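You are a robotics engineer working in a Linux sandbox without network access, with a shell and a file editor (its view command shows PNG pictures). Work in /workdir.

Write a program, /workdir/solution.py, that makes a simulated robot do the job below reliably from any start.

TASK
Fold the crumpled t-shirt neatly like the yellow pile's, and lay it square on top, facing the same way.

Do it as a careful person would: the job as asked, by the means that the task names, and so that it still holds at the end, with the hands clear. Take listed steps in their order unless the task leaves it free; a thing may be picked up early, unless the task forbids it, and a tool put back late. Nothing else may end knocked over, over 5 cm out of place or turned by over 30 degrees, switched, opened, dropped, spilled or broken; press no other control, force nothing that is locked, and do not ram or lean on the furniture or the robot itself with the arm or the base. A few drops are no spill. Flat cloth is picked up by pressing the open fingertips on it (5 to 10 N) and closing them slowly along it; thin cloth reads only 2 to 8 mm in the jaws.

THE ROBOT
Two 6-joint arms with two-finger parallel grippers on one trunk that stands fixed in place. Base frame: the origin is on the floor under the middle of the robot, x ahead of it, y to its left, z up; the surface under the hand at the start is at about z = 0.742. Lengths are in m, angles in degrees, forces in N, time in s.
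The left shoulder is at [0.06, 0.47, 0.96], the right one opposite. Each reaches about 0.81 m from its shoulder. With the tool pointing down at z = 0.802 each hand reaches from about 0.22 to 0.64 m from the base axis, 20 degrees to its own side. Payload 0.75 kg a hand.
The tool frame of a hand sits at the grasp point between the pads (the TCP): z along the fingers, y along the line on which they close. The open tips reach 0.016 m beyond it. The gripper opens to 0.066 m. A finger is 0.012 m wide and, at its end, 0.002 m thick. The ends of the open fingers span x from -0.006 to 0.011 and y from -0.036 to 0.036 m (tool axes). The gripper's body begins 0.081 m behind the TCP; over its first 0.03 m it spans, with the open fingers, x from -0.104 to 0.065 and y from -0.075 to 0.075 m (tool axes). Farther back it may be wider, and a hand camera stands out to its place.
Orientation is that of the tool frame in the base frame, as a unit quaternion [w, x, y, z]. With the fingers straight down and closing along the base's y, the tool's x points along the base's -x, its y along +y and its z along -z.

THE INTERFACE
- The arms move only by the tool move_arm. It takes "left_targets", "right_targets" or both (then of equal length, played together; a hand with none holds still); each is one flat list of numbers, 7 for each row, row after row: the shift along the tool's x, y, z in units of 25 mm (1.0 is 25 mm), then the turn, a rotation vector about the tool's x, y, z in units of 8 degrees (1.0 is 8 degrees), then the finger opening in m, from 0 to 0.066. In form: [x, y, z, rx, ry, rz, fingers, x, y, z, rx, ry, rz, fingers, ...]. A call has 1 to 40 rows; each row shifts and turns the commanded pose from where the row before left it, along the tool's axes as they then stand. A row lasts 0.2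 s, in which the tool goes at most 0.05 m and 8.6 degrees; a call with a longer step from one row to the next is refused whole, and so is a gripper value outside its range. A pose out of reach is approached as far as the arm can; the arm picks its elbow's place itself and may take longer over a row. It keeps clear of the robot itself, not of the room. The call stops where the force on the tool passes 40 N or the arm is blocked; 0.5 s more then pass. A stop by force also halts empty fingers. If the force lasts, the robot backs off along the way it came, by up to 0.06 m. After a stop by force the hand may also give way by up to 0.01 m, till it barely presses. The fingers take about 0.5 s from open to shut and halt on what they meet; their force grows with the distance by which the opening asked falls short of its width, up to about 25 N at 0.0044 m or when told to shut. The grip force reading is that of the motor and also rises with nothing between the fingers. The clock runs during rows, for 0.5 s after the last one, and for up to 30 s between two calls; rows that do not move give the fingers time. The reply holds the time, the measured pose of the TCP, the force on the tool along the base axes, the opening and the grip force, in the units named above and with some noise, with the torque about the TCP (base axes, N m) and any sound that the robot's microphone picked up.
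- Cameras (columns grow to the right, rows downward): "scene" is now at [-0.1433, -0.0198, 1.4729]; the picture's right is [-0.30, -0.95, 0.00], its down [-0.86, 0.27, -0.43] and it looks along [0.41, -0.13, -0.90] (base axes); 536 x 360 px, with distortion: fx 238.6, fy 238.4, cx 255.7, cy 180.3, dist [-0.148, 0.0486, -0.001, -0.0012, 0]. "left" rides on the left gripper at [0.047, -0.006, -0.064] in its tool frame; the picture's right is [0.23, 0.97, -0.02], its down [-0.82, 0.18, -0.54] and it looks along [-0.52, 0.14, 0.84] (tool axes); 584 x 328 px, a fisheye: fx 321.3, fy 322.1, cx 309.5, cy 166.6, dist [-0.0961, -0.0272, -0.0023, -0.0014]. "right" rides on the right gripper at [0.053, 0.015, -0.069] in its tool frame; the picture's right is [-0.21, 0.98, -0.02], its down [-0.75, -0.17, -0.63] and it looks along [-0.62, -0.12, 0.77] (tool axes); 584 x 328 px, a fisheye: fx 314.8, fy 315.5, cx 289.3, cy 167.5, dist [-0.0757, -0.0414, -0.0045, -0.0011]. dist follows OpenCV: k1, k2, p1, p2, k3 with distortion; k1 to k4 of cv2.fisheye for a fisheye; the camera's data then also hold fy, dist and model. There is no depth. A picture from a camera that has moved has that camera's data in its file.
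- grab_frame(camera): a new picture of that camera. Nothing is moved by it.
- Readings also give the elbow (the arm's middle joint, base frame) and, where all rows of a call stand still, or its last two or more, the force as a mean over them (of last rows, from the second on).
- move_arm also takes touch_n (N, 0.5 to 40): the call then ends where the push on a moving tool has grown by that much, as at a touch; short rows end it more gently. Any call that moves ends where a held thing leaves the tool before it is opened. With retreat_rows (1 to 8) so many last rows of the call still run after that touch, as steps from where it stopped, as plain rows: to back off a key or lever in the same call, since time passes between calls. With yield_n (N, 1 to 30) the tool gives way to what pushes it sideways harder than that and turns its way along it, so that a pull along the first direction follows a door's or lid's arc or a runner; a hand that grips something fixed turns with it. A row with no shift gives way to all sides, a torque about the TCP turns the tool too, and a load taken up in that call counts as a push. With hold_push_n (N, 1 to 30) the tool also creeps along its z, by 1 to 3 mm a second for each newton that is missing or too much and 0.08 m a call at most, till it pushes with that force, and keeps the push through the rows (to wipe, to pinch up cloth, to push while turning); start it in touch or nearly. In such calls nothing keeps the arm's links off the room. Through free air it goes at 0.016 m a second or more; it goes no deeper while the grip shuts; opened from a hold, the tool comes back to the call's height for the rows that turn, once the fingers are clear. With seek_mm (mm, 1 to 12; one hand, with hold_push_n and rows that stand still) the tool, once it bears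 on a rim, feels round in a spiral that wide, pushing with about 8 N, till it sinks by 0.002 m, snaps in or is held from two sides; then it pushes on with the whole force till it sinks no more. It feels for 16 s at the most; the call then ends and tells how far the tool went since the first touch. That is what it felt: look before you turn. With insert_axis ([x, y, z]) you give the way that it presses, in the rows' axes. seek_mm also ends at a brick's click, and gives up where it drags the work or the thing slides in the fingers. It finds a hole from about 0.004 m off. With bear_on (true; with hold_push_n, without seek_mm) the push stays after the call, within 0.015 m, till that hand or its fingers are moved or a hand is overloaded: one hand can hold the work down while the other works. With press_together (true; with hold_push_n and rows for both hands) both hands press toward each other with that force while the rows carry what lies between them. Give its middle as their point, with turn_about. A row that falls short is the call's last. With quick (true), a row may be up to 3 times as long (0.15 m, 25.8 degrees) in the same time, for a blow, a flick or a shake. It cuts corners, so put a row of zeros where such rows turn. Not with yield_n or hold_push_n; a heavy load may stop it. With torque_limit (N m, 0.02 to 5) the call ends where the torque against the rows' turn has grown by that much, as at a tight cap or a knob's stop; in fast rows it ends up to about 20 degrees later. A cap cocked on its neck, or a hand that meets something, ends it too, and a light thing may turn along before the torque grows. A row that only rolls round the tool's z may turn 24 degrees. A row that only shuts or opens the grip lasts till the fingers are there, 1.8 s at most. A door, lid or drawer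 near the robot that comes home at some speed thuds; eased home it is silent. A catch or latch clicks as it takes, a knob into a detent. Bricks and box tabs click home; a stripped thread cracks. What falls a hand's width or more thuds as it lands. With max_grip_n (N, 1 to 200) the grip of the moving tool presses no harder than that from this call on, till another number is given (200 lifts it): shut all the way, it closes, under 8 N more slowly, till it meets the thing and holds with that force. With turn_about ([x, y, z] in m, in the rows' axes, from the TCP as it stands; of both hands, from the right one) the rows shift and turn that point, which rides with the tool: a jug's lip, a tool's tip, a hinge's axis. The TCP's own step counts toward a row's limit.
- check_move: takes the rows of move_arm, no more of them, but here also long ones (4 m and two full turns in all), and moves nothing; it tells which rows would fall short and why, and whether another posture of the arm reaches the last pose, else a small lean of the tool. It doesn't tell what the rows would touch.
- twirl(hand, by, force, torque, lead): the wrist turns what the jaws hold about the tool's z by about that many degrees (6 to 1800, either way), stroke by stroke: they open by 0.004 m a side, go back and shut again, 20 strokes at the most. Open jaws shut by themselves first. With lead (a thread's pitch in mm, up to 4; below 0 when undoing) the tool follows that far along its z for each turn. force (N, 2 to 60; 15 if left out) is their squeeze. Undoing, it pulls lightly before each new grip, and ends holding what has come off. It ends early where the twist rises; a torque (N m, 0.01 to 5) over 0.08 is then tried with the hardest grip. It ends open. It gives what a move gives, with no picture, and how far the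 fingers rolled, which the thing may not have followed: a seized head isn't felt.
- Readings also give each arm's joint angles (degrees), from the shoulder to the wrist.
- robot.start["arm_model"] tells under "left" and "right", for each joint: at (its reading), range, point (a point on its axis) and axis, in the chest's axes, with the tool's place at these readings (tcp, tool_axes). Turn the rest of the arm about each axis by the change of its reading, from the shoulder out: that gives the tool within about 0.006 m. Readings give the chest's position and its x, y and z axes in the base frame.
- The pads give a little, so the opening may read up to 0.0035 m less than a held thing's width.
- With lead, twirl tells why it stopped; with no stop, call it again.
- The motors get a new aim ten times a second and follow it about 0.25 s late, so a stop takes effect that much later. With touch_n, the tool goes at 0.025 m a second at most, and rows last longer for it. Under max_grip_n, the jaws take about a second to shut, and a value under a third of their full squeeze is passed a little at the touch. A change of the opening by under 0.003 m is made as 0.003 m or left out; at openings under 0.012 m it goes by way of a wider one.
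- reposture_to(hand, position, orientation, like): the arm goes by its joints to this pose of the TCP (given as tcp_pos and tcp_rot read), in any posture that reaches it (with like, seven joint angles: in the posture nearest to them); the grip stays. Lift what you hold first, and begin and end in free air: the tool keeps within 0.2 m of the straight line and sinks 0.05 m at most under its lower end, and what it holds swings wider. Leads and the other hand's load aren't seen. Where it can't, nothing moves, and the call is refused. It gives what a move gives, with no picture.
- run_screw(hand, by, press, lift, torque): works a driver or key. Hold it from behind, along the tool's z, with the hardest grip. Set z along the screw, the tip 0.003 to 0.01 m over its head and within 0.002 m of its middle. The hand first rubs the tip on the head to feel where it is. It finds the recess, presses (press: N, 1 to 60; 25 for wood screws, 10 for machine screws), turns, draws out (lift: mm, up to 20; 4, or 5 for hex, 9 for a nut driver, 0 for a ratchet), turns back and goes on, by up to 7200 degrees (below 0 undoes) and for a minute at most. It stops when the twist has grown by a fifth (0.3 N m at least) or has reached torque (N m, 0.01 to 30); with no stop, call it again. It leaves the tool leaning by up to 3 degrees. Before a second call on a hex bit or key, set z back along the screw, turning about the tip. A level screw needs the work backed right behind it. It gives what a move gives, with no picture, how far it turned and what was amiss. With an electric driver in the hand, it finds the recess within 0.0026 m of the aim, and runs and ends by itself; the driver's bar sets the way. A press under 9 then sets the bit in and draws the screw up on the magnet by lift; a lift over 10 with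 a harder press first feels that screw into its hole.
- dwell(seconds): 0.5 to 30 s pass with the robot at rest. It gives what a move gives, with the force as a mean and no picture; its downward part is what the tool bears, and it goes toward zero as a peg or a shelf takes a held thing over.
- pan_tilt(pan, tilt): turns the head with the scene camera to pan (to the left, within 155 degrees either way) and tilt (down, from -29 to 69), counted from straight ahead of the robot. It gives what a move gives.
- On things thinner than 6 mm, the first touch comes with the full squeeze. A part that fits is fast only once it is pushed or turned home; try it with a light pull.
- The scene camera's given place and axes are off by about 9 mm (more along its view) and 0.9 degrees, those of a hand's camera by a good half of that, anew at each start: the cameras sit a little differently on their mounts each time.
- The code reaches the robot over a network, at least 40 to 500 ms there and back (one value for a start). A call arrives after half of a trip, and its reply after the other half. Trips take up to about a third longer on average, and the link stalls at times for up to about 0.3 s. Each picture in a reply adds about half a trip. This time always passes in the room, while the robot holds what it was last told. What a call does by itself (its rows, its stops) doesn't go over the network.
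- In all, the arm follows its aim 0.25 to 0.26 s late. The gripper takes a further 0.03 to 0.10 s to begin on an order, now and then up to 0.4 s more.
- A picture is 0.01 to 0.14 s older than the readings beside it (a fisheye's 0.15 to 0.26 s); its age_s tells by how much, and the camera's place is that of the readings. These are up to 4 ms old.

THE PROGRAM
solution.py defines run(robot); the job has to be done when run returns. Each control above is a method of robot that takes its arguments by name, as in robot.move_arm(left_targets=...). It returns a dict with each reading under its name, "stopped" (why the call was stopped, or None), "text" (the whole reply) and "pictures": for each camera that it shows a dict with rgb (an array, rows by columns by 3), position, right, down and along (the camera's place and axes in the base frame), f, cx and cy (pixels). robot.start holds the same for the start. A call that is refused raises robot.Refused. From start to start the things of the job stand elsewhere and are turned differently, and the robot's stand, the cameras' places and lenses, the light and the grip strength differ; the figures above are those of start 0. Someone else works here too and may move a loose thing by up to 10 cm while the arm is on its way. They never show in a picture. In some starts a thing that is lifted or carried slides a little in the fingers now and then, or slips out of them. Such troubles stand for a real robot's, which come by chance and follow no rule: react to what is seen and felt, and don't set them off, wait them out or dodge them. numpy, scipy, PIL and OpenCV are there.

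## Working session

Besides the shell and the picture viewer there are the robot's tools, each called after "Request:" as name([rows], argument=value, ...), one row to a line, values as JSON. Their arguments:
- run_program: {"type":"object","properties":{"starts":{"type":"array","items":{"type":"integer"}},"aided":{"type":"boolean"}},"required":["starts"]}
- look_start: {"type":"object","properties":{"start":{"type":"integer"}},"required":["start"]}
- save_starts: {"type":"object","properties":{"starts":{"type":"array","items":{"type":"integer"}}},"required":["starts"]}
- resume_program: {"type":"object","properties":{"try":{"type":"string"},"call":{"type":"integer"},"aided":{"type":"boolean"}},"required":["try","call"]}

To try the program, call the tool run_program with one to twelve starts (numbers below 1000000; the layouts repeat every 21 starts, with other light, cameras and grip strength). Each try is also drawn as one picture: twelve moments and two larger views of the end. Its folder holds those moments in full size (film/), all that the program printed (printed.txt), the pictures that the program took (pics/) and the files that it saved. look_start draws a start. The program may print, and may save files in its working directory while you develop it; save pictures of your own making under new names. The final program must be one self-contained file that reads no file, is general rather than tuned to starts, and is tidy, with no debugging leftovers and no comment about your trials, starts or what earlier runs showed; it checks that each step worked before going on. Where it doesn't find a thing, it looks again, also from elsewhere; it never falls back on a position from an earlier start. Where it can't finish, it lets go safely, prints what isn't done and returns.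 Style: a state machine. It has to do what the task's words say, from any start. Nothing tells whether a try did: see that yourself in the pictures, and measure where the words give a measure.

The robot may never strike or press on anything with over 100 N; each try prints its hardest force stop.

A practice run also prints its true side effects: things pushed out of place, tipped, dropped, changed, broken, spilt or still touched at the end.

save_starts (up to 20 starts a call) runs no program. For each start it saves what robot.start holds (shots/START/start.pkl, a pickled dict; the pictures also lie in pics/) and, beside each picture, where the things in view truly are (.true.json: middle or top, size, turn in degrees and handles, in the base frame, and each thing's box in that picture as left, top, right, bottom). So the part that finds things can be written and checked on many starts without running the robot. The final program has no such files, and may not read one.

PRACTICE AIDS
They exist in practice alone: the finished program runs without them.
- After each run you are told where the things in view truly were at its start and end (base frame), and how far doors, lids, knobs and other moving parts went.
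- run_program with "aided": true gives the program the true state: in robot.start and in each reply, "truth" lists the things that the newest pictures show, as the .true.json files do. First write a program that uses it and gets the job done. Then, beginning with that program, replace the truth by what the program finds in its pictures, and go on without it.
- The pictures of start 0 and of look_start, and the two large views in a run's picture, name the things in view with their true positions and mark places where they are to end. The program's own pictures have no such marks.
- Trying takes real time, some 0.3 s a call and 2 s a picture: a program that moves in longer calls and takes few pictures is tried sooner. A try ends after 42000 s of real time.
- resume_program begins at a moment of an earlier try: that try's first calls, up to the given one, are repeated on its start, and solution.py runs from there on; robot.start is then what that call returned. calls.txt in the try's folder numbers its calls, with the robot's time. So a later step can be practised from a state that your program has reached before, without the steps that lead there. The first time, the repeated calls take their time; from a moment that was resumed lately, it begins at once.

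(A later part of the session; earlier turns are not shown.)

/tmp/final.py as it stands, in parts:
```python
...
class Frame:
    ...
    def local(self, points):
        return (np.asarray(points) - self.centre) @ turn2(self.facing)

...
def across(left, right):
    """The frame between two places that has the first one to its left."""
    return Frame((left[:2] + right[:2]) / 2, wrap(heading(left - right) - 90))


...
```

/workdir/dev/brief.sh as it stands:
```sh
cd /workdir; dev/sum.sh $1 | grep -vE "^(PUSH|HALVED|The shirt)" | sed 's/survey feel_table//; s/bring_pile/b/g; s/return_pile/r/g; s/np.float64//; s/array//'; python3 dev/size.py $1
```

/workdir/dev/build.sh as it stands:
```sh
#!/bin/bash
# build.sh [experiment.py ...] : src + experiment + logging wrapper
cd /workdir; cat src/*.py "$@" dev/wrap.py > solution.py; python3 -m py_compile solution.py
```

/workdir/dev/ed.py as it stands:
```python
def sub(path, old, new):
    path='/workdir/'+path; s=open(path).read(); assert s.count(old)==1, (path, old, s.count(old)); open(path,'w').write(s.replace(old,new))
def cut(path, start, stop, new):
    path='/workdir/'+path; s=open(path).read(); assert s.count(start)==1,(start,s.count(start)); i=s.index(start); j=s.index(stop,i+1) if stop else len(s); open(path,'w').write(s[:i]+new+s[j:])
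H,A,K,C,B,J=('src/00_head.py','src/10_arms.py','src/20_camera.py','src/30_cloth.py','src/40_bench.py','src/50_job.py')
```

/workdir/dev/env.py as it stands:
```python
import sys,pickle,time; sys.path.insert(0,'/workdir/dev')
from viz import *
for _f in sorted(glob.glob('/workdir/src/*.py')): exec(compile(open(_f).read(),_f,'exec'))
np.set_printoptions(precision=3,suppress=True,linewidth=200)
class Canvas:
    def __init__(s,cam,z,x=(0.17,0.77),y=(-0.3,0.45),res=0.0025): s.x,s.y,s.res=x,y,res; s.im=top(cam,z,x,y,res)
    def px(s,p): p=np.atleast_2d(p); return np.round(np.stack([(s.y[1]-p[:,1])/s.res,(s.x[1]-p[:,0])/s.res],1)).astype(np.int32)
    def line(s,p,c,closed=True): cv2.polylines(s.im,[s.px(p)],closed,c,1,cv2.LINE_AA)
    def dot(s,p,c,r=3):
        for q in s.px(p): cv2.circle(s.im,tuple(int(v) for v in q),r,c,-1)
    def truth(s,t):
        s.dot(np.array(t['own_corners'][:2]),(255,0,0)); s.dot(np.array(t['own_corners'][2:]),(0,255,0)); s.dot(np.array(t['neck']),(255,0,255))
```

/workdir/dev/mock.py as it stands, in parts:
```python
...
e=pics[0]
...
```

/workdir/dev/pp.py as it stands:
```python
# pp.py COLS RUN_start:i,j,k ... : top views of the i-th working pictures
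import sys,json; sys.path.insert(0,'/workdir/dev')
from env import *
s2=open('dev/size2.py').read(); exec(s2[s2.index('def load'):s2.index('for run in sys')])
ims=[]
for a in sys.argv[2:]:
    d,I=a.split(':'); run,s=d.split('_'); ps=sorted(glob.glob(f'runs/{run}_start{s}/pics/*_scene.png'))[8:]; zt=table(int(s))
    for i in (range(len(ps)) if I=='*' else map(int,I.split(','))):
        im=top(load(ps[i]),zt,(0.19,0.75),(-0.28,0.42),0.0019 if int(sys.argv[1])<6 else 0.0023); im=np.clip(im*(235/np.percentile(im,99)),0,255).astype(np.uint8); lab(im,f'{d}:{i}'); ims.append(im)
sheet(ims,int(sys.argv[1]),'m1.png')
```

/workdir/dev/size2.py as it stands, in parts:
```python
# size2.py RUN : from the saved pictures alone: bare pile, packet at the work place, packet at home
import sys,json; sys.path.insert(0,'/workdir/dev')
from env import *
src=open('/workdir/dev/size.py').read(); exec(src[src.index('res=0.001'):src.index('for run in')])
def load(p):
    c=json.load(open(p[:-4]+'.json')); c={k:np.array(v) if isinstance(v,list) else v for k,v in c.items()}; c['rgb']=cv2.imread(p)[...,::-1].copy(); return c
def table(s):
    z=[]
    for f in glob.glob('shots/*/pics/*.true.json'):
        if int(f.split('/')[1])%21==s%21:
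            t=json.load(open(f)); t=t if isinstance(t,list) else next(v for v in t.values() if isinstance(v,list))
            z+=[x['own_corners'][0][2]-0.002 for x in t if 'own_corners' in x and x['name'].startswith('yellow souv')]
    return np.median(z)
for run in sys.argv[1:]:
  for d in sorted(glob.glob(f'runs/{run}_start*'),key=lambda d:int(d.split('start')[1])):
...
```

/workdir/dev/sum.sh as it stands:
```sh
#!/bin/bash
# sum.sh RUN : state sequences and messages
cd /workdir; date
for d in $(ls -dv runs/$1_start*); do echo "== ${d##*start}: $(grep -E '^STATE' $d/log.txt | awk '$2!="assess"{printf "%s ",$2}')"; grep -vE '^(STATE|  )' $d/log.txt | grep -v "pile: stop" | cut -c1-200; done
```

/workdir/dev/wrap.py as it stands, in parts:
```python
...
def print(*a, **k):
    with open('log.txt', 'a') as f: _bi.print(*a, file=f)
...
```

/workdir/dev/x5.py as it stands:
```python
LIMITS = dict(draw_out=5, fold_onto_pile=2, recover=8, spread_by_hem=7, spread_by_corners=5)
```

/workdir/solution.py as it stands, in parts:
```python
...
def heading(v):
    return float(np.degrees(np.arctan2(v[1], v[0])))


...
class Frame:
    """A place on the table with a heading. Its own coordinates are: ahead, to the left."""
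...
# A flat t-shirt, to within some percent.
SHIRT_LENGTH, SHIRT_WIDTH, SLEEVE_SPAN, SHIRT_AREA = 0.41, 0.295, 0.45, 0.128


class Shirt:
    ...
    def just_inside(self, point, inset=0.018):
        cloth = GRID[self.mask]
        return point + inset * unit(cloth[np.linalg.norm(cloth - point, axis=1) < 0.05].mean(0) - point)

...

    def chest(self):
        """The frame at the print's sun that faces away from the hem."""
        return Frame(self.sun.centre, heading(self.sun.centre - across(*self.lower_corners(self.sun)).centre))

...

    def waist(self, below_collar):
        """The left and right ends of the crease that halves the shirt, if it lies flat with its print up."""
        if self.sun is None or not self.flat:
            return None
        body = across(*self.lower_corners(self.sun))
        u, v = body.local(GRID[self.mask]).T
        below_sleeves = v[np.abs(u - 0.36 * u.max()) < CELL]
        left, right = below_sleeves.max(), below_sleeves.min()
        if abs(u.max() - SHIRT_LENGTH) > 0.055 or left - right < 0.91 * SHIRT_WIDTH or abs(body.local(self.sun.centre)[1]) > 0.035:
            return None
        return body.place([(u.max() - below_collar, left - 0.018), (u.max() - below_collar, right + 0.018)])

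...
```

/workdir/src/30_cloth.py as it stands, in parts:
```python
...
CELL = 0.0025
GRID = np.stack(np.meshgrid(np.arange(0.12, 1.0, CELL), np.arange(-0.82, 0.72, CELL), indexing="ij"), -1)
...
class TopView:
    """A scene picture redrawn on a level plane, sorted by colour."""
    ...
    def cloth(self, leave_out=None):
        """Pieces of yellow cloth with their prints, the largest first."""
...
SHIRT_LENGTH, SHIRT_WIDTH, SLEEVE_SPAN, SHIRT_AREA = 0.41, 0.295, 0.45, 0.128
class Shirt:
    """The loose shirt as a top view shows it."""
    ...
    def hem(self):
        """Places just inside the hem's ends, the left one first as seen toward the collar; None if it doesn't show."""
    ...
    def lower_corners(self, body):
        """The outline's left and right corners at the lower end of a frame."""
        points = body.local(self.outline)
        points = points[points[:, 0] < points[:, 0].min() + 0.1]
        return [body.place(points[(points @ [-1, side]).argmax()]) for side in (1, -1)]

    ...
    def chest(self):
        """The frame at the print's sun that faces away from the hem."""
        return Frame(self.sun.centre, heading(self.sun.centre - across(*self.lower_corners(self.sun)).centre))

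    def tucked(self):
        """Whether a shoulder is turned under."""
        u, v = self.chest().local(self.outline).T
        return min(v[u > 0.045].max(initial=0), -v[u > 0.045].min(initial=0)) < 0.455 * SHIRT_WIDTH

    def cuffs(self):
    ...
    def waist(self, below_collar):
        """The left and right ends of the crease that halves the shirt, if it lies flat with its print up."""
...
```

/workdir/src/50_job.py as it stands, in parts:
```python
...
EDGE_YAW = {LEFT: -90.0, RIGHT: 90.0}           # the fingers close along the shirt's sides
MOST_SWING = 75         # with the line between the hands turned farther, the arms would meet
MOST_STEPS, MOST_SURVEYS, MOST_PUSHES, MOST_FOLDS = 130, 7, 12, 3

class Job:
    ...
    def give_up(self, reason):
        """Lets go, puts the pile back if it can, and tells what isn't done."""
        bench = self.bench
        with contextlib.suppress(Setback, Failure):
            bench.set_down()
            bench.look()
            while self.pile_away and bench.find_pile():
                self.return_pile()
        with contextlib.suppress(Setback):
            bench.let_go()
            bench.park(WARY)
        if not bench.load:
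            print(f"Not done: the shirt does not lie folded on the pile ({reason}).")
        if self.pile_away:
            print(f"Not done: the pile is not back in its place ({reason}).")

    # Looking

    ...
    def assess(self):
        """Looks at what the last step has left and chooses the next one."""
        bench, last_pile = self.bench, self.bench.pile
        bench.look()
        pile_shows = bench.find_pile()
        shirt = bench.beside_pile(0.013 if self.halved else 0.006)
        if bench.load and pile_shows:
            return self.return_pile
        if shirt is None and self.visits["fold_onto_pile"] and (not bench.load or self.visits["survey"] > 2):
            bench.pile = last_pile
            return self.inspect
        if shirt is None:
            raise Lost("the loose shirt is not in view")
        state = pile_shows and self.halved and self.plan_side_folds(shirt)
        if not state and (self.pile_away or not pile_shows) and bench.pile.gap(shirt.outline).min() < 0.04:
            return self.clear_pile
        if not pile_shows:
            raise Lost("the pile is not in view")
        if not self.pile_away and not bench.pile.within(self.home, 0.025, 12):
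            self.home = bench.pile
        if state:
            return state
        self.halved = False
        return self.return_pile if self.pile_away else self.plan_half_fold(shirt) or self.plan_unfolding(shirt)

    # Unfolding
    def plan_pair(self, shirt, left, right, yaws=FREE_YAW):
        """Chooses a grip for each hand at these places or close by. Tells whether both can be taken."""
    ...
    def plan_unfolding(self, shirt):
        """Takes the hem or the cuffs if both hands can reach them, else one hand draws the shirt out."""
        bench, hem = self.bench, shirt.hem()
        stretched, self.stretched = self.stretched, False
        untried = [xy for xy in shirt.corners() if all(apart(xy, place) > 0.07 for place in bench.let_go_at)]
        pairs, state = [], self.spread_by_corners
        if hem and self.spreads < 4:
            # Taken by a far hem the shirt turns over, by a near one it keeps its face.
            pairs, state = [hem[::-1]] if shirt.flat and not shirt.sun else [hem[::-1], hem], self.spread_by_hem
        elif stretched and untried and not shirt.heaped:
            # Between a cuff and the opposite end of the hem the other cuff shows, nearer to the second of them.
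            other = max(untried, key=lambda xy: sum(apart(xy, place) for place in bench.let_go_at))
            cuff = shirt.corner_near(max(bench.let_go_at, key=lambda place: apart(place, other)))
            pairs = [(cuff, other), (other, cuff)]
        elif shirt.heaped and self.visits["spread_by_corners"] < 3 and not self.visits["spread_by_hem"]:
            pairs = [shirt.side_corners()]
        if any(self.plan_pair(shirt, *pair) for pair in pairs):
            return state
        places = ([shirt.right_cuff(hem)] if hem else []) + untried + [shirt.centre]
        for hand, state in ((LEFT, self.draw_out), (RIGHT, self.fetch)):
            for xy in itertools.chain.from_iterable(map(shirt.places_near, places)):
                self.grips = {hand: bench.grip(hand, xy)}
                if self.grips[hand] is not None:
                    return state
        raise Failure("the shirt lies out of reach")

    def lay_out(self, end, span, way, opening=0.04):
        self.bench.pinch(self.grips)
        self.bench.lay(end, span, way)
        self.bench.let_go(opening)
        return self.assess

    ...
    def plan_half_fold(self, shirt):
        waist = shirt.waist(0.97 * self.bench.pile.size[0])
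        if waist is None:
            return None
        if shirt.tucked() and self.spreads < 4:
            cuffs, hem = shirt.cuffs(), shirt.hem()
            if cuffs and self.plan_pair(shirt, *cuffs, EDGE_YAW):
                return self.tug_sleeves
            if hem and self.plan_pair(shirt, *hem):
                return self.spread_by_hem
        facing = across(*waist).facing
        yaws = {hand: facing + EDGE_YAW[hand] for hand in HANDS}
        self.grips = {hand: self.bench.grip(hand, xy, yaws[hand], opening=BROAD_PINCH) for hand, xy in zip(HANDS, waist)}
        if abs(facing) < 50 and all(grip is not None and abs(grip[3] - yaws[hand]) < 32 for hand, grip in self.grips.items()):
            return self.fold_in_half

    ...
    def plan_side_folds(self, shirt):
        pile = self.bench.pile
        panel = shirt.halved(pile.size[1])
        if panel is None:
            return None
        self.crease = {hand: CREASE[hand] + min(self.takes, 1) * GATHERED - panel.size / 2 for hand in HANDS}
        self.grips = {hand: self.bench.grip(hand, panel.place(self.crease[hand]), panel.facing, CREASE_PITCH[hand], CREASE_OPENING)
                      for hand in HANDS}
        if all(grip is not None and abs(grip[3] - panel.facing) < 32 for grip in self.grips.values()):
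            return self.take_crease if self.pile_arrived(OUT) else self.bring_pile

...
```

```bash
cd /workdir && dev/sum.sh 076 | grep -vE "^(PUSH|HALVED|The shirt|Not done.*no tug)" | sed 's/survey feel_table//; s/bring_pile/b/g; s/return_pile/r/g; s/np.float64//; s/array//' | cut -c1-300; python3 dev/pp.py 5 076_18:2,3,4,9,10 076_81:2,3,4,9,10 076_60:1,2,3,4,5 076_123:2 076_144:2 076_648:2 076_207:2 076_249:2
```

```text
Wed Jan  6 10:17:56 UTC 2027
== 18:  spread_by_corners spread_by_hem tug_sleeves fold_in_half b b b take_crease fold_onto_pile inspect smooth inspect r r r inspect 
DISORDER 0.57 (([0.018, 0.001]), -2) ((0.033), [[-104, -62], [97, -87], [115, 96], [-98, 97]])
DISORDER 0.49 (([ 0.016, -0.001]), -3) ((0.034), [[-106, -63], [97, -92], [112, 99], [-98, 96]])
DISORDER 0.29 (([ 0.015, -0.001]), -2) ((0.038), [[-104, -68], [100, -96], [112, 98], [-99, 85]])
== 39:  spread_by_corners spread_by_hem fold_in_half 
== 60:  spread_by_corners spread_by_hem spread_by_hem spread_by_hem spread_by_hem draw_out 
Not done: the shirt does not lie folded on the pile (dev limit draw_out).
== 81:  spread_by_corners spread_by_hem tug_sleeves fold_in_half b b b take_crease fold_onto_pile inspect smooth inspect r r r inspect 
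DISORDER 0.4 (([ 0.013, -0.003]), 0) ((0.035), [[-120, -65], [94, -89], [106, 108], [-99, 99]])
DISORDER 0.39 (([ 0.012, -0.002]), -1) ((0.035), [[-119, -73], [93, -91], [106, 108], [-99, 99]])
DISORDER 0.24 (([ 0.012, -0.002]), -1) ((0.037), [[-117, -73], [97, -94], [110, 104], [-99, 89]])
== 123:  spread_by_corners spread_by_hem fold_in_half 
== 144:  spread_by_corners spread_by_hem fold_in_half 
== 165:  spread_by_corners spread_by_hem fold_in_half 
== 186:  spread_by_corners spread_by_hem fold_in_half 
== 207:  spread_by_corners spread_by_hem fold_in_half 
== 249:  spread_by_corners spread_by_hem fold_in_half 
== 438:  spread_by_corners spread_by_hem fold_in_half 
== 648:  spread_by_corners spread_by_hem fold_in_half 
```

View /workdir/m1.png

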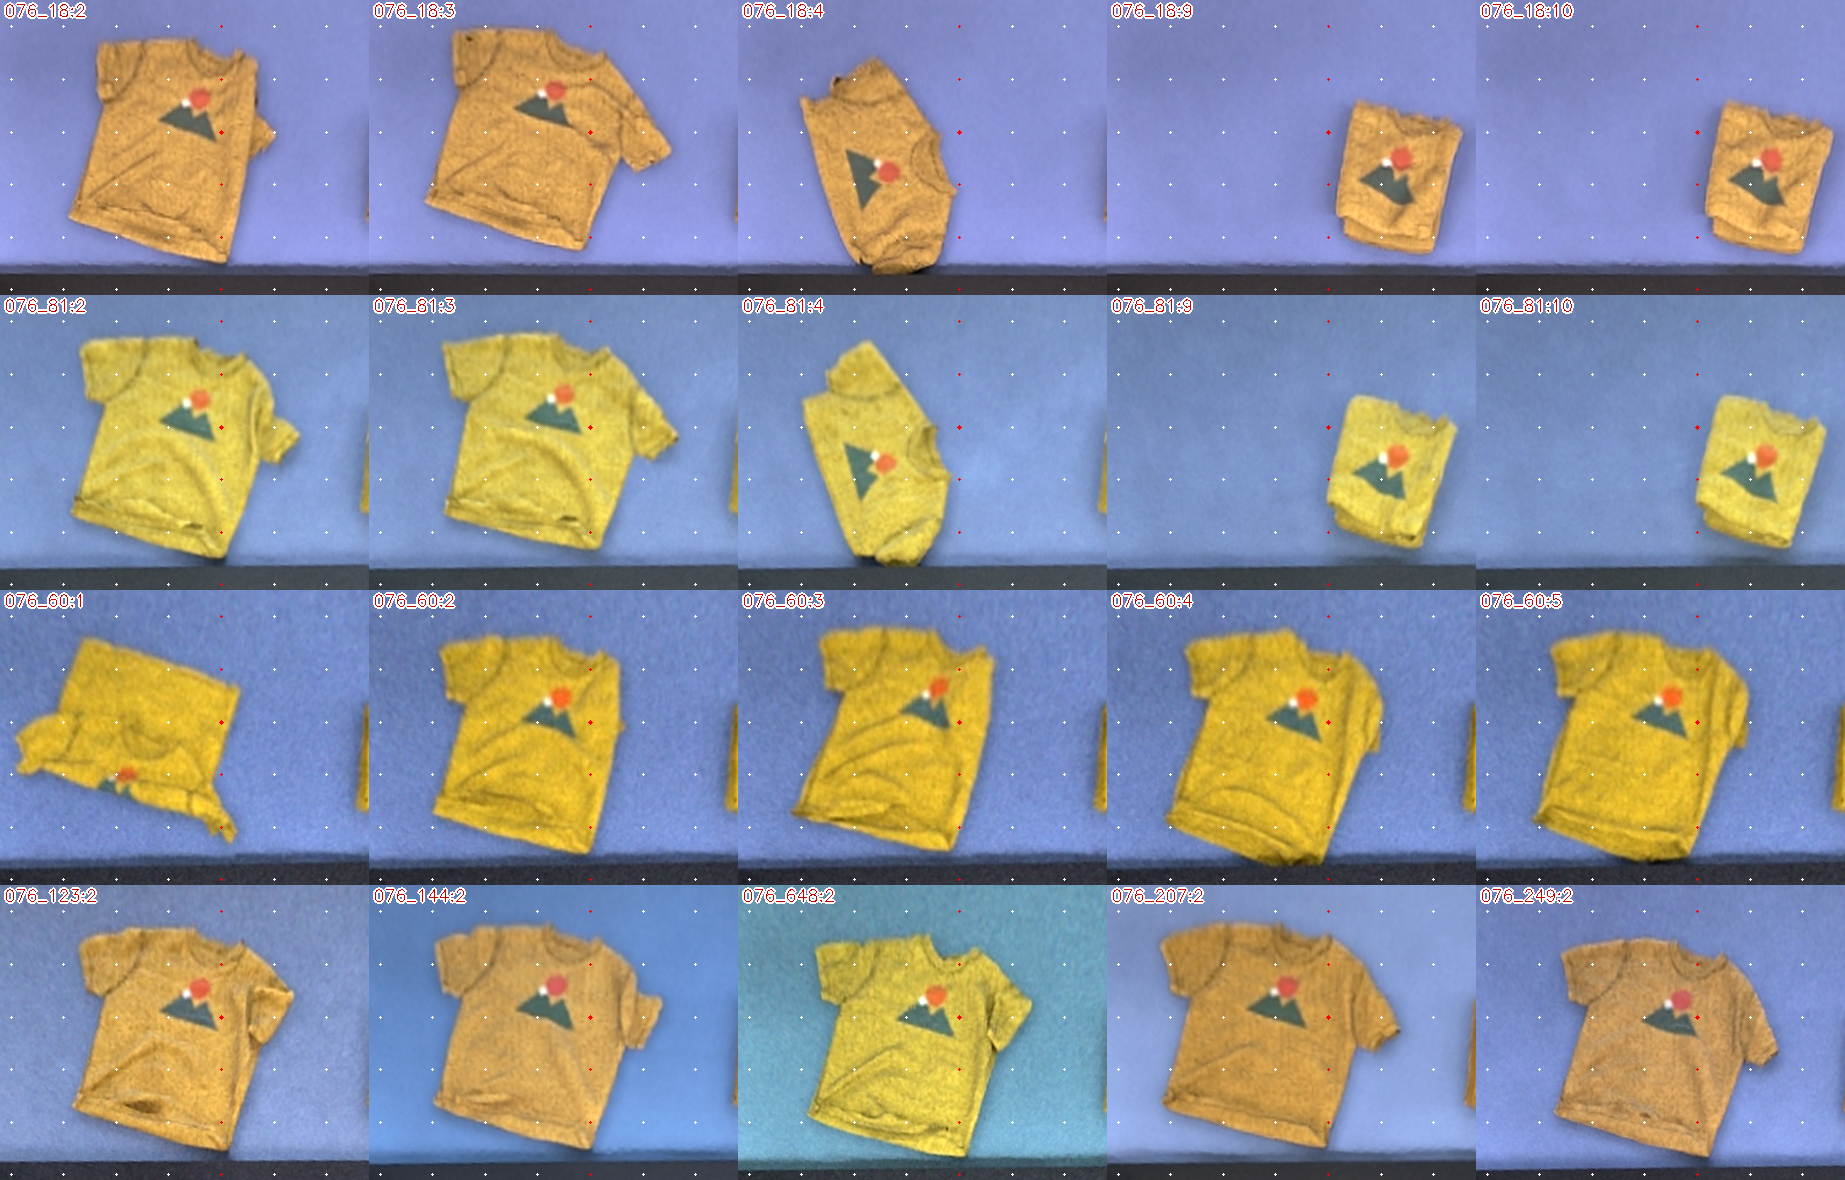

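```bash
cd /workdir; cat > dev/flat6.py <<'EOF'
import sys,json; sys.path.insert(0,'/workdir/dev')
from env import *
s2=open('dev/size2.py').read(); exec(s2[s2.index('def load'):s2.index('for run in sys')])
for a in sys.argv[1:]:
    d,I=a.split(':'); run,s=d.split('_'); ps=sorted(glob.glob(f'runs/{run}_start{s}/pics/*_scene.png'))[8:]; zt=table(int(s))
    for i in map(int,I.split(',')):
        V=TopView(load(ps[i]),zt+0.006); S=Shirt(V,V.cloth()[0]); u,v=S.chest().local(S.outline).T; w=np.where(u>-0.08,v,0)
        body = across(*S.lower_corners(S.sun)); U,W=body.local(GRID[S.mask]).T; b=W[np.abs(U-0.36*U.max())<CELL]
        print(d,i,'area',round(S.area/SHIRT_AREA,2),'len',round(U.max(),3),'wid',round(np.ptp(b)/SHIRT_WIDTH,2),'sun',round(body.local(S.sun.centre)[1],3),'waist',S.waist(.222) is not None,'hem',S.hem() is not None,'tuck',S.tucked(),round(v[u>.045].max(),3),round(v[u>.045].min(),3),'cuffs',round(w.max(),3),round(w.min(),3),round(np.ptp(w),3))
EOF
python3 dev/flat6.py 076_60:2,3,4,5 076_18:2,3 076_81:2,3 076_123:2 076_144:2 076_648:2 076_207:2 076_249:2 075_60:2 075_123:2 075_144:2,3 075_635:2,3
```

```text
076_60 2 area 0.88 len 0.373 wid 1.0 sun -0.025 waist True hem True tuck True 0.179 -0.098 cuffs 0.24 -0.131 0.371
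076_60 3 area 0.89 len 0.39 wid 0.98 sun -0.06 waist False hem True tuck True 0.166 -0.087 cuffs 0.236 -0.124 0.36
076_60 4 area 1.01 len 0.405 wid 1.02 sun -0.039 waist False hem True tuck True 0.183 -0.133 cuffs 0.241 -0.16 0.4
076_60 5 area 1.0 len 0.39 wid 1.03 sun -0.047 waist False hem True tuck True 0.179 -0.134 cuffs 0.24 -0.16 0.4
076_18 2 area 0.89 len 0.389 wid 0.99 sun -0.017 waist True hem True tuck True 0.172 -0.095 cuffs 0.211 -0.155 0.366
076_18 3 area 0.98 len 0.373 wid 1.07 sun -0.017 waist True hem True tuck False 0.188 -0.139 cuffs 0.215 -0.242 0.457
076_81 2 area 0.96 len 0.378 wid 1.03 sun -0.02 waist True hem True tuck True 0.191 -0.128 cuffs 0.241 -0.199 0.44
076_81 3 area 0.98 len 0.374 wid 1.06 sun -0.02 waist True hem True tuck False 0.188 -0.148 cuffs 0.243 -0.226 0.468
076_123 2 area 0.96 len 0.383 wid 1.02 sun -0.017 waist True hem True tuck False 0.175 -0.168 cuffs 0.237 -0.171 0.408
076_144 2 area 1.0 len 0.383 wid 1.07 sun -0.002 waist True hem True tuck False 0.18 -0.142 cuffs 0.237 -0.199 0.437
076_648 2 area 0.96 len 0.383 wid 1.02 sun -0.022 waist True hem True tuck False 0.157 -0.171 cuffs 0.239 -0.175 0.415
076_207 2 area 1.04 len 0.383 wid 1.08 sun -0.01 waist True hem True tuck False 0.205 -0.158 cuffs 0.248 -0.224 0.472
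076_249 2 area 0.94 len 0.371 wid 1.03 sun -0.02 waist True hem True tuck False 0.183 -0.138 cuffs 0.238 -0.202 0.44
075_60 2 area 0.9 len 0.37 wid 1.02 sun -0.029 waist True hem True tuck True 0.184 -0.103 cuffs 0.24 -0.159 0.399
075_123 2 area 0.96 len 0.379 wid 1.05 sun -0.022 waist True hem True tuck True 0.179 -0.127 cuffs 0.241 -0.167 0.408
075_144 2 area 0.91 len 0.386 wid 1.02 sun -0.022 waist True hem True tuck True 0.167 -0.111 cuffs 0.202 -0.16 0.362
075_144 3 area 0.86 len 0.35 wid 1.02 sun -0.003 waist False hem True tuck True 0.193 -0.086 cuffs 0.193 -0.23 0.424
075_635 2 area 0.81 len 0.365 wid 0.97 sun -0.009 waist False hem True tuck True 0.169 -0.093 cuffs 0.237 -0.132 0.369
075_635 3 area 0.99 len 0.376 wid 1.06 sun -0.0 waist True hem True tuck False 0.171 -0.187 cuffs 0.186 -0.231 0.418
```

```bash
cd /workdir && cat > /tmp/e.py <<'EOF'
import sys; sys.path.insert(0,'/workdir/dev')
from ed import *
cut(J,"        if shirt.tucked() and self.spreads < 4:","        facing = across(*waist).facing","")
sub(J,'''        return self.return_pile if self.pile_away else self.plan_half_fold(shirt) or self.plan_unfolding(shirt)
''','''        if self.pile_away:
            return self.return_pile
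        return self.plan_untucking(shirt) or self.plan_half_fold(shirt) or self.plan_unfolding(shirt)
''')
sub(J,'''    def lay_out(self, end, span, way, opening=0.04):
''','''    def plan_untucking(self, shirt):
        """Takes the cuffs of a spread shirt whose shoulder is turned under, or its hem if one of them is hidden."""
        hem = 0 < self.spreads < MOST_SPREADS and shirt.sun and shirt.tucked() and shirt.hem()
        if not hem:
            return None
        cuffs = shirt.cuffs()
        if cuffs and self.plan_pair(shirt, *cuffs, EDGE_YAW):
            return self.tug_sleeves
        return self.spread_by_hem if self.plan_pair(shirt, *hem) else None

    def lay_out(self, end, span, way, opening=0.04):
''')
sub(J,"if hem and self.spreads < 4:","if hem and self.spreads < MOST_SPREADS:")
sub(J,"MOST_STEPS, MOST_SURVEYS, MOST_PUSHES, MOST_FOLDS = 130, 7, 12, 3","MOST_STEPS, MOST_SURVEYS, MOST_SPREADS, MOST_PUSHES, MOST_FOLDS = 130, 7, 4, 12, 3")
sub(C,'''        return min(v[u > 0.045].max(initial=0), -v[u > 0.045].min(initial=0)) < 0.455 * SHIRT_WIDTH
''','''        shoulders = np.where(u > 0.045, v, 0)
        return min(shoulders.max(), -shoulders.min()) < 0.455 * SHIRT_WIDTH and np.ptp(v) < 0.99 * SLEEVE_SPAN
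''')
EOF
python3 /tmp/e.py && dev/build.sh dev/x5.py && r=036_1 && python3 dev/mock.py $r:0 $r:1 $r:3 $r:5 $r:7 $r:8 $r:9 $r:10 $r:10 $r:10 $r:12 $r:12 $r:13 $r:14 $r:14 | tail -3; python3 - <<'EOF'
import pickle
ev=pickle.load(open('/workdir/runs/076_start18/ev.pkl','rb')); print([(i,e.get('who',e['kind'])) for i,e in enumerate(ev)])
ev=pickle.load(open('/workdir/runs/076_start60/ev.pkl','rb')); print([(i,e.get('who',e['kind'])) for i,e in enumerate(ev)])
EOF
```

```text
DISORDER 0.18 (array([-0.009,  0.002]), 0) []
The shirt lies folded on the pile.

[(0, 'survey/look'), (1, 'assess/look'), (2, 'pinch'), (3, 'assess/look'), (4, 'pinch'), (5, 'assess/look'), (6, 'pinch'), (7, 'assess/look'), (8, 'pinch'), (9, 'assess/look'), (10, 'push_pile/look'), (11, 'push_pile/look'), (12, 'push_pile/look'), (13, 'assess/look'), (14, 'pinch'), (15, 'inspect/look'), (16, 'inspect/look'), (17, 'push_pile/look'), (18, 'push_pile/look'), (19, 'inspect/look')]
[(0, 'survey/look'), (1, 'assess/look'), (2, 'pinch'), (3, 'assess/look'), (4, 'pinch'), (5, 'assess/look'), (6, 'pinch'), (7, 'assess/look'), (8, 'pinch'), (9, 'assess/look'), (10, 'pinch'), (11, 'assess/look'), (12, 'give_up/look')]
```

```bash
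cd /workdir && r=076_18; python3 dev/mock.py $r:0 $r:1 $r:3 $r:5 $r:7 $r:9 $r:10 $r:11 $r:12 $r:13 $r:15 $r:16 $r:17 $r:18 $r:19 2>&1 | grep -E "STATE|Not done|The shirt|Error" | awk '{printf "%s ", $2}'; echo; r=076_60; python3 dev/mock.py $r:0 $r:1 $r:3 $r:5 $r:7 $r:9 076_18:7 2>&1 | grep -E "STATE|Not done|The shirt|Error" | awk '{printf "%s ", $2}'; echo; cat src/*.py > solution.py; mkdir -p old/v077; cp src/*.py old/v077/; python3 -m py_compile solution.py
```

```text
assess spread_by_corners assess spread_by_hem assess tug_sleeves assess fold_in_half assess bring_pile bring_pile bring_pile assess take_crease recover assess assess assess list 
assess spread_by_corners assess spread_by_hem assess spread_by_hem assess spread_by_hem assess spread_by_hem assess fold_in_half assess list 
```

```bash
cd /workdir && python3 - <<'EOF'
import sys; sys.path.insert(0,'/workdir/dev')
from env import *
for d,I in (('076_start60',(5,7,9,11)),('076_start18',(5,7)),('076_start81',(5,7)),('076_start144',(5,)),('076_start249',(5,))):
    ev=pickle.load(open(f'/workdir/runs/{d}/ev.pkl','rb'))
    for i in I:
        V=TopView(ev[i]['cam'],ev[i]['zt']+0.006); S=Shirt(V,V.cloth()[0]); u,v=S.chest().local(S.outline).T
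        print(d,i,S.tucked(),round(v[u>.045].max(),3),round(v[u>.045].min(),3),round(np.ptp(v),3),S.cuffs() is not None,S.hem() is not None)
EOF
```

```text
076_start60 5 True 0.193 -0.099 0.402 False True
076_start60 7 True 0.173 -0.087 0.397 False True
076_start60 9 False 0.195 -0.135 0.411 True True
076_start60 11 False 0.186 -0.136 0.411 True True
076_start18 5 True 0.176 -0.093 0.366 True True
076_start18 7 False 0.19 -0.138 0.457 True True
076_start81 5 False 0.208 -0.129 0.451 True True
076_start81 7 False 0.199 -0.149 0.481 True True
076_start144 5 False 0.185 -0.139 0.44 True True
076_start249 5 False 0.203 -0.141 0.46 True True
```

```bash
cd /workdir && cat > /tmp/e.py <<'EOF'
import sys; sys.path.insert(0,'/workdir/dev')
from ed import *
cut(C,"    def chest(self):","    def waist(self, below_collar):",'''    def sideways(self, level):
        """How far each point of the outline lies to the left of the print's sun; zero if it is less than level above it."""
        chest = Frame(self.sun.centre, heading(self.sun.centre - across(*self.lower_corners(self.sun)).centre))
        u, v = chest.local(self.outline).T
        return np.where(u > level, v, 0)

    def tucked(self):
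        """Whether a shoulder is turned under."""
        shoulders, sleeves = self.sideways(SHOULDER_LEVEL), self.sideways(SLEEVE_LEVEL)
        return min(shoulders.max(), -shoulders.min()) < 0.48 * SHIRT_WIDTH and np.ptp(sleeves) < SLEEVE_SPAN

    def cuffs(self):
        """Places just inside the left and right sleeves' ends; None if one is hidden."""
        sleeves = self.sideways(SLEEVE_LEVEL)
        if min(sleeves.max(), -sleeves.min()) < 0.48 * SHIRT_WIDTH:
            return None
        return [self.just_inside(self.outline[end], 0.014) for end in (sleeves.argmax(), sleeves.argmin())]

''')
sub(C,'''SHIRT_LENGTH, SHIRT_WIDTH, SLEEVE_SPAN, SHIRT_AREA = 0.41, 0.295, 0.45, 0.128
''','''SHIRT_LENGTH, SHIRT_WIDTH, SLEEVE_SPAN, SHIRT_AREA = 0.41, 0.295, 0.45, 0.128
SHOULDER_LEVEL, SLEEVE_LEVEL = 0.045, -0.08     # where these begin, above the print's sun
''')
EOF
python3 /tmp/e.py && dev/build.sh dev/x5.py; r=076_18; python3 dev/mock.py $r:0 $r:1 $r:3 $r:5 $r:7 $r:9 2>&1 | grep -E "STATE|Not done|The shirt|Error" | awk '{printf "%s ", $2}'; echo; r=076_60; python3 dev/mock.py $r:0 $r:1 $r:3 $r:5 $r:7 $r:9 076_18:7 2>&1 | grep -E "STATE|Not done|The shirt|Error" | awk '{printf "%s ", $2}'; echo;  r=036_1 && python3 dev/mock.py $r:0 $r:1 $r:3 $r:5 $r:7 $r:8 $r:9 $r:10 $r:10 $r:10 $r:12 $r:12 $r:13 $r:14 $r:14 | tail -2; cat src/*.py > solution.py; cp src/*.py old/v077/; python3 -m py_compile solution.py; awk 'length>135' solution.py | wc -l
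```

```text
assess spread_by_corners assess spread_by_hem assess tug_sleeves assess fold_in_half assess bring_pile list 
assess spread_by_corners assess spread_by_hem assess spread_by_hem assess spread_by_hem assess tug_sleeves assess fold_in_half assess list 
The shirt lies folded on the pile.

0
```

Request:
run_program(starts=[654,655,656,657,658,659,660,661,662,663,664,665])

```text
start 654: the program ran to its end; ended at 205 s after 113 calls; force stops 0; side effects: none; picture: runs/077_start654/film.png
truly, at the start (base frame, m): yellow souvenir t-shirt middle [0.492, -0.047, 0.765], its own corners (two of the hem, then the upper outer ends) [[0.428, -0.035, 0.739], [0.464, -0.119, 0.739], [0.496, -0.144, 0.738], [0.441, 0.031, 0.738]], the middle of its top edge [0.593, -0.059, 0.739], 21% lying open; folded yellow t-shirt middle [0.543, -0.426, 0.768], turned -88.0 degrees; folded yellow t-shirt middle [0.555, -0.42, 0.747], turned -90.0 degrees
truly, at the end (base frame, m): yellow souvenir t-shirt middle [0.537, -0.43, 0.79], its own corners (two of the hem, then the upper outer ends) [[0.627, -0.414, 0.78], [0.626, -0.449, 0.784], [0.568, -0.395, 0.788], [0.562, -0.46, 0.78]], the middle of its top edge [0.648, -0.439, 0.784], 28% lying open; folded yellow t-shirt middle [0.537, -0.431, 0.768], turned -89.0 degrees
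The shirt lies folded on the pile.

start 655: the program ran to its end; ended at 177 s after 95 calls; force stops 0; side effects: none; picture: runs/077_start655/film.png
truly, at the start (base frame, m): yellow souvenir t-shirt middle [0.408, -0.011, 0.765], its own corners (two of the hem, then the upper outer ends) [[0.357, 0.03, 0.739], [0.35, -0.061, 0.739], [0.367, -0.098, 0.738], [0.4, 0.082, 0.738]], the middle of its top edge [0.493, -0.068, 0.739], 20% lying open; folded yellow t-shirt middle [0.351, -0.306, 0.768], turned -118.0 degrees; folded yellow t-shirt middle [0.359, -0.303, 0.747], turned -121.0 degrees
truly, at the end (base frame, m): yellow souvenir t-shirt middle [0.332, -0.297, 0.789], its own corners (two of the hem, then the upper outer ends) [[0.417, -0.317, 0.78], [0.383, -0.349, 0.781], [0.356, -0.265, 0.793], [0.364, -0.337, 0.779]], the middle of its top edge [0.429, -0.365, 0.78], 30% lying open; folded yellow t-shirt middle [0.341, -0.306, 0.768], turned -116.0 degrees; folded yellow t-shirt middle [0.347, -0.304, 0.747], turned -115.0 degrees
The shirt lies folded on the pile.

start 656: the program ran to its end; ended at 205 s after 118 calls; force stops 0; side effects: none; picture: runs/077_start656/film.png
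truly, at the start (base frame, m): yellow souvenir t-shirt middle [0.392, -0.124, 0.76], its own corners (two of the hem, then the upper outer ends) [[0.342, -0.083, 0.734], [0.333, -0.174, 0.734], [0.35, -0.211, 0.733], [0.385, -0.031, 0.733]], the middle of its top edge [0.476, -0.182, 0.734], 21% lying open; folded yellow t-shirt middle [0.386, -0.427, 0.763], turned -93.0 degrees; folded yellow t-shirt middle [0.396, -0.427, 0.742], turned -96.0 degrees
truly, at the end (base frame, m): yellow souvenir t-shirt middle [0.362, -0.426, 0.786], its own corners (two of the hem, then the upper outer ends) [[0.412, -0.469, 0.782], [0.422, -0.483, 0.787], [0.367, -0.388, 0.788], [0.406, -0.486, 0.775]], the middle of its top edge [0.484, -0.427, 0.775], 27% lying open; folded yellow t-shirt middle [0.374, -0.421, 0.763], turned -90.0 degrees; folded yellow t-shirt middle [0.388, -0.423, 0.742], turned -90.0 degrees
The shirt lies folded on the pile.

start 657: the program ran to its end; ended at 280 s after 132 calls; force stops 0; side effects: none; picture: runs/077_start657/film.png
truly, at the start (base frame, m): yellow souvenir t-shirt middle [0.434, -0.015, 0.775], its own corners (two of the hem, then the upper outer ends) [[0.369, -0.023, 0.749], [0.429, -0.093, 0.749], [0.468, -0.106, 0.748], [0.362, 0.044, 0.748]], the middle of its top edge [0.534, 0.004, 0.749], 21% lying open; folded yellow t-shirt middle [0.321, -0.427, 0.778], turned -109.0 degrees; folded yellow t-shirt middle [0.33, -0.426, 0.757], turned -111.0 degrees
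truly, at the end (base frame, m): yellow souvenir t-shirt middle [0.312, -0.415, 0.802], its own corners (two of the hem, then the upper outer ends) [[0.38, -0.443, 0.8], [0.367, -0.491, 0.797], [0.338, -0.395, 0.797], [0.338, -0.494, 0.79]], the middle of its top edge [0.426, -0.437, 0.79], 27% lying open; folded yellow t-shirt middle [0.328, -0.412, 0.778], turned -104.0 degrees; folded yellow t-shirt middle [0.338, -0.423, 0.757], turned -104.0 degrees
The shirt lies folded on the pile.

start 658: the program ran to its end; ended at 296 s after 157 calls; force stops 0; side effects: none; picture: runs/077_start658/film.png
truly, at the start (base frame, m): yellow souvenir t-shirt middle [0.469, 0.124, 0.776], its own corners (two of the hem, then the upper outer ends) [[0.408, 0.147, 0.749], [0.429, 0.057, 0.749], [0.457, 0.028, 0.749], [0.432, 0.209, 0.749]], the middle of its top edge [0.567, 0.095, 0.749], 20% lying open; folded yellow t-shirt middle [0.538, -0.311, 0.779], turned -76.0 degrees; folded yellow t-shirt middle [0.548, -0.3, 0.758], turned -78.0 degrees
truly, at the end (base frame, m): yellow souvenir t-shirt middle [0.525, -0.298, 0.8], its own corners (two of the hem, then the upper outer ends) [[0.603, -0.262, 0.795], [0.627, -0.313, 0.791], [0.517, -0.251, 0.799], [0.591, -0.307, 0.79]], the middle of its top edge [0.638, -0.289, 0.793], 29% lying open
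spread_by_corners: a pinch came up empty
The shirt lies folded on the pile.

start 659: the program ran to its end; ended at 192 s after 101 calls; force stops 0; side effects: none; picture: runs/077_start659/film.png
truly, at the start (base frame, m): yellow souvenir t-shirt middle [0.403, 0.071, 0.76], its own corners (two of the hem, then the upper outer ends) [[0.339, 0.062, 0.734], [0.4, -0.006, 0.734], [0.439, -0.019, 0.733], [0.33, 0.129, 0.733]], the middle of its top edge [0.503, 0.092, 0.734], 20% lying open; folded yellow t-shirt middle [0.424, -0.266, 0.763], turned -56.0 degrees; folded yellow t-shirt middle [0.429, -0.261, 0.742], turned -59.0 degrees
truly, at the end (base frame, m): yellow souvenir t-shirt middle [0.401, -0.28, 0.784], its own corners (two of the hem, then the upper outer ends) [[0.454, -0.21, 0.775], [0.48, -0.252, 0.779], [0.41, -0.231, 0.783], [0.434, -0.298, 0.775]], the middle of its top edge [0.498, -0.214, 0.777], 29% lying open
The shirt lies folded on the pile.

start 660: the program ran to its end; ended at 211 s after 104 calls; force stops 0; side effects: none; picture: runs/077_start660/film.png
truly, at the start (base frame, m): yellow souvenir t-shirt middle [0.448, -0.033, 0.768], its own corners (two of the hem, then the upper outer ends) [[0.389, -0.004, 0.742], [0.402, -0.095, 0.742], [0.427, -0.127, 0.741], [0.419, 0.056, 0.741]], the middle of its top edge [0.543, -0.071, 0.742], 20% lying open; folded yellow t-shirt middle [0.392, -0.302, 0.771], turned -80.0 degrees; folded yellow t-shirt middle [0.404, -0.293, 0.75], turned -83.0 degrees
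truly, at the end (base frame, m): yellow souvenir t-shirt middle [0.381, -0.299, 0.791], its own corners (two of the hem, then the upper outer ends) [[0.461, -0.231, 0.783], [0.449, -0.282, 0.784], [0.379, -0.26, 0.789], [0.433, -0.299, 0.783]], the middle of its top edge [0.495, -0.298, 0.784], 30% lying open; folded yellow t-shirt middle [0.392, -0.312, 0.771], turned -79.0 degrees; folded yellow t-shirt middle [0.396, -0.294, 0.75], turned -82.0 degrees
take_crease: a pinch took the upper half only
The shirt lies folded on the pile.

start 661: the program ran to its end; ended at 200 s after 107 calls; force stops 0; side effects: none; picture: runs/077_start661/film.png
truly, at the start (base frame, m): yellow souvenir t-shirt middle [0.372, -0.171, 0.768], its own corners (two of the hem, then the upper outer ends) [[0.306, -0.172, 0.742], [0.359, -0.247, 0.742], [0.396, -0.264, 0.741], [0.306, -0.105, 0.741]], the middle of its top edge [0.473, -0.162, 0.742], 20% lying open; folded yellow t-shirt middle [0.323, -0.483, 0.771], turned -114.0 degrees; folded yellow t-shirt middle [0.333, -0.481, 0.75], turned -117.0 degrees
truly, at the end (base frame, m): yellow souvenir t-shirt middle [0.322, -0.475, 0.793], its own corners (two of the hem, then the upper outer ends) [[0.421, -0.497, 0.783], [0.39, -0.523, 0.783], [0.368, -0.445, 0.791], [0.322, -0.521, 0.783]], the middle of its top edge [0.422, -0.523, 0.783], 27% lying open; folded yellow t-shirt middle [0.329, -0.479, 0.771], turned -112.0 degrees; folded yellow t-shirt middle [0.338, -0.487, 0.75], turned -111.0 degrees
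The shirt lies folded on the pile.

start 662: the program ran to its end; ended at 230 s after 107 calls; force stops 0; side effects: none; picture: runs/077_start662/film.png
truly, at the start (base frame, m): yellow souvenir t-shirt middle [0.437, -0.104, 0.776], its own corners (two of the hem, then the upper outer ends) [[0.372, -0.097, 0.75], [0.414, -0.178, 0.75], [0.449, -0.2, 0.749], [0.38, -0.03, 0.749]], the middle of its top edge [0.538, -0.108, 0.75], 21% lying open; folded yellow t-shirt middle [0.47, -0.344, 0.779], turned -95.0 degrees; folded yellow t-shirt middle [0.48, -0.346, 0.758], turned -98.0 degrees
truly, at the end (base frame, m): yellow souvenir t-shirt middle [0.461, -0.336, 0.801], its own corners (two of the hem, then the upper outer ends) [[0.537, -0.34, 0.791], [0.543, -0.381, 0.795], [0.488, -0.296, 0.799], [0.488, -0.37, 0.791]], the middle of its top edge [0.579, -0.348, 0.791], 29% lying open; folded yellow t-shirt middle [0.471, -0.341, 0.779], turned -91.0 degrees
The shirt lies folded on the pile.

start 663: the program ran to its end; ended at 191 s after 107 calls; force stops 0; side effects: none; picture: runs/077_start663/film.png
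truly, at the start (base frame, m): yellow souvenir t-shirt middle [0.426, -0.182, 0.767], its own corners (two of the hem, then the upper outer ends) [[0.369, -0.15, 0.741], [0.377, -0.242, 0.741], [0.4, -0.275, 0.74], [0.402, -0.092, 0.74]], the middle of its top edge [0.518, -0.225, 0.741], 20% lying open; folded yellow t-shirt middle [0.4, -0.509, 0.771], turned -92.0 degrees; folded yellow t-shirt middle [0.412, -0.504, 0.749], turned -95.0 degrees
truly, at the end (base frame, m): yellow souvenir t-shirt middle [0.38, -0.5, 0.792], its own corners (two of the hem, then the upper outer ends) [[0.447, -0.5, 0.783], [0.478, -0.553, 0.782], [0.403, -0.463, 0.79], [0.413, -0.532, 0.782]], the middle of its top edge [0.5, -0.494, 0.783], 30% lying open; folded yellow t-shirt middle [0.395, -0.504, 0.771], turned -88.0 degrees; folded yellow t-shirt middle [0.41, -0.496, 0.749], turned -88.0 degrees
The shirt lies folded on the pile.

start 664: the program ran to its end; ended at 193 s after 101 calls; force stops 0; side effects: none; picture: runs/077_start664/film.png
truly, at the start (base frame, m): yellow souvenir t-shirt middle [0.305, 0.049, 0.759], its own corners (two of the hem, then the upper outer ends) [[0.244, 0.071, 0.733], [0.266, -0.018, 0.733], [0.295, -0.047, 0.733], [0.267, 0.134, 0.733]], the middle of its top edge [0.404, 0.022, 0.733], 20% lying open; folded yellow t-shirt middle [0.463, -0.258, 0.763], turned -100.0 degrees; folded yellow t-shirt middle [0.473, -0.259, 0.741], turned -102.0 degrees
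truly, at the end (base frame, m): yellow souvenir t-shirt middle [0.452, -0.251, 0.785], its own corners (two of the hem, then the upper outer ends) [[0.535, -0.26, 0.776], [0.526, -0.301, 0.774], [0.485, -0.22, 0.782], [0.478, -0.281, 0.777]], the middle of its top edge [0.565, -0.275, 0.774], 29% lying open
The shirt lies folded on the pile.

start 665: the program ran to its end; ended at 202 s after 113 calls; force stops 0; side effects: none; picture: runs/077_start665/film.png
truly, at the start (base frame, m): yellow souvenir t-shirt middle [0.402, -0.078, 0.777], its own corners (two of the hem, then the upper outer ends) [[0.338, -0.066, 0.751], [0.375, -0.15, 0.751], [0.408, -0.174, 0.75], [0.351, 0.0, 0.75]], the middle of its top edge [0.504, -0.089, 0.751], 20% lying open; folded yellow t-shirt middle [0.465, -0.431, 0.78], turned -105.0 degrees; folded yellow t-shirt middle [0.474, -0.432, 0.759], turned -107.0 degrees
truly, at the end (base frame, m): yellow souvenir t-shirt middle [0.444, -0.428, 0.803], its own corners (two of the hem, then the upper outer ends) [[0.55, -0.428, 0.792], [0.504, -0.483, 0.802], [0.445, -0.429, 0.81], [0.462, -0.461, 0.792]], the middle of its top edge [0.548, -0.453, 0.803], 29% lying open; folded yellow t-shirt middle [0.453, -0.43, 0.78], turned -101.0 degrees; folded yellow t-shirt middle [0.458, -0.442, 0.759], turned -101.0 degrees
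The shirt lies folded on the pile.
```

```bash
cd /workdir; python3 dev/size2.py 077
```

```text
077_start654   | L   88 R  -90 W  178 far  104 near -117 | L   97 R  -99 W  196 far  115 near -128 | L   97 R -104 W  201 far  114 near -128 | sun [ 9. -7.] turn -2
077_start655   | L   89 R  -92 W  181 far  107 near -120 | L  102 R  -95 W  197 far  110 near -132 | L  103 R -100 W  203 far  110 near -132 | sun [ 3. -7.] turn -2
077_start656   | L   89 R  -90 W  179 far  105 near -114 | L   87 R  -96 W  183 far  121 near -126 | L   87 R  -99 W  186 far  122 near -126 | sun [12. -4.] turn -4
077_start657   | L   90 R  -93 W  183 far  106 near -116 | L   86 R  -98 W  184 far  110 near -127 | L   86 R -103 W  189 far  109 near -128 | sun [10. 10.] turn -2
077_start658   | L   91 R  -93 W  184 far  108 near -122 | L  104 R  -95 W  199 far  115 near -134 | L  104 R  -99 W  203 far  116 near -134 | sun [ 2. -7.] turn 0
077_start659   | L   92 R  -93 W  185 far  110 near -125 | L  102 R -101 W  203 far  109 near -137 | L  101 R -104 W  205 far  107 near -137 | sun [-6. -5.] turn 0
077_start660   | L   90 R  -90 W  180 far  107 near -122 | L  115 R  -90 W  205 far  110 near -134 | L  115 R  -95 W  210 far  109 near -134 | sun [-2.  1.] turn -1
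077_start661   | L   93 R  -94 W  187 far  110 near -120 | L   98 R -102 W  200 far  115 near -132 | L   99 R -105 W  204 far  115 near -132 | sun [-3. -1.] turn -5
077_start662   | L   87 R  -90 W  177 far  104 near -120 | L   99 R  -99 W  198 far  108 near -132 | L  100 R  -98 W  198 far  108 near -132 | sun [ 2. -1.] turn -3
077_start663   | L   88 R  -92 W  180 far  105 near -115 | L  102 R  -94 W  196 far  111 near -126 | L  101 R  -98 W  199 far  107 near -126 | sun [4. 2.] turn 1
077_start664   | L   90 R  -91 W  181 far  108 near -120 | L  102 R  -96 W  198 far  115 near -132 | L  102 R  -96 W  198 far  116 near -132 | sun [12. -3.] turn -1
077_start665   | L   92 R  -92 W  184 far  111 near -124 | L  106 R  -98 W  204 far  116 near -137 | L  106 R -104 W  210 far  115 near -137 | sun [-2.  1.] turn -2
```

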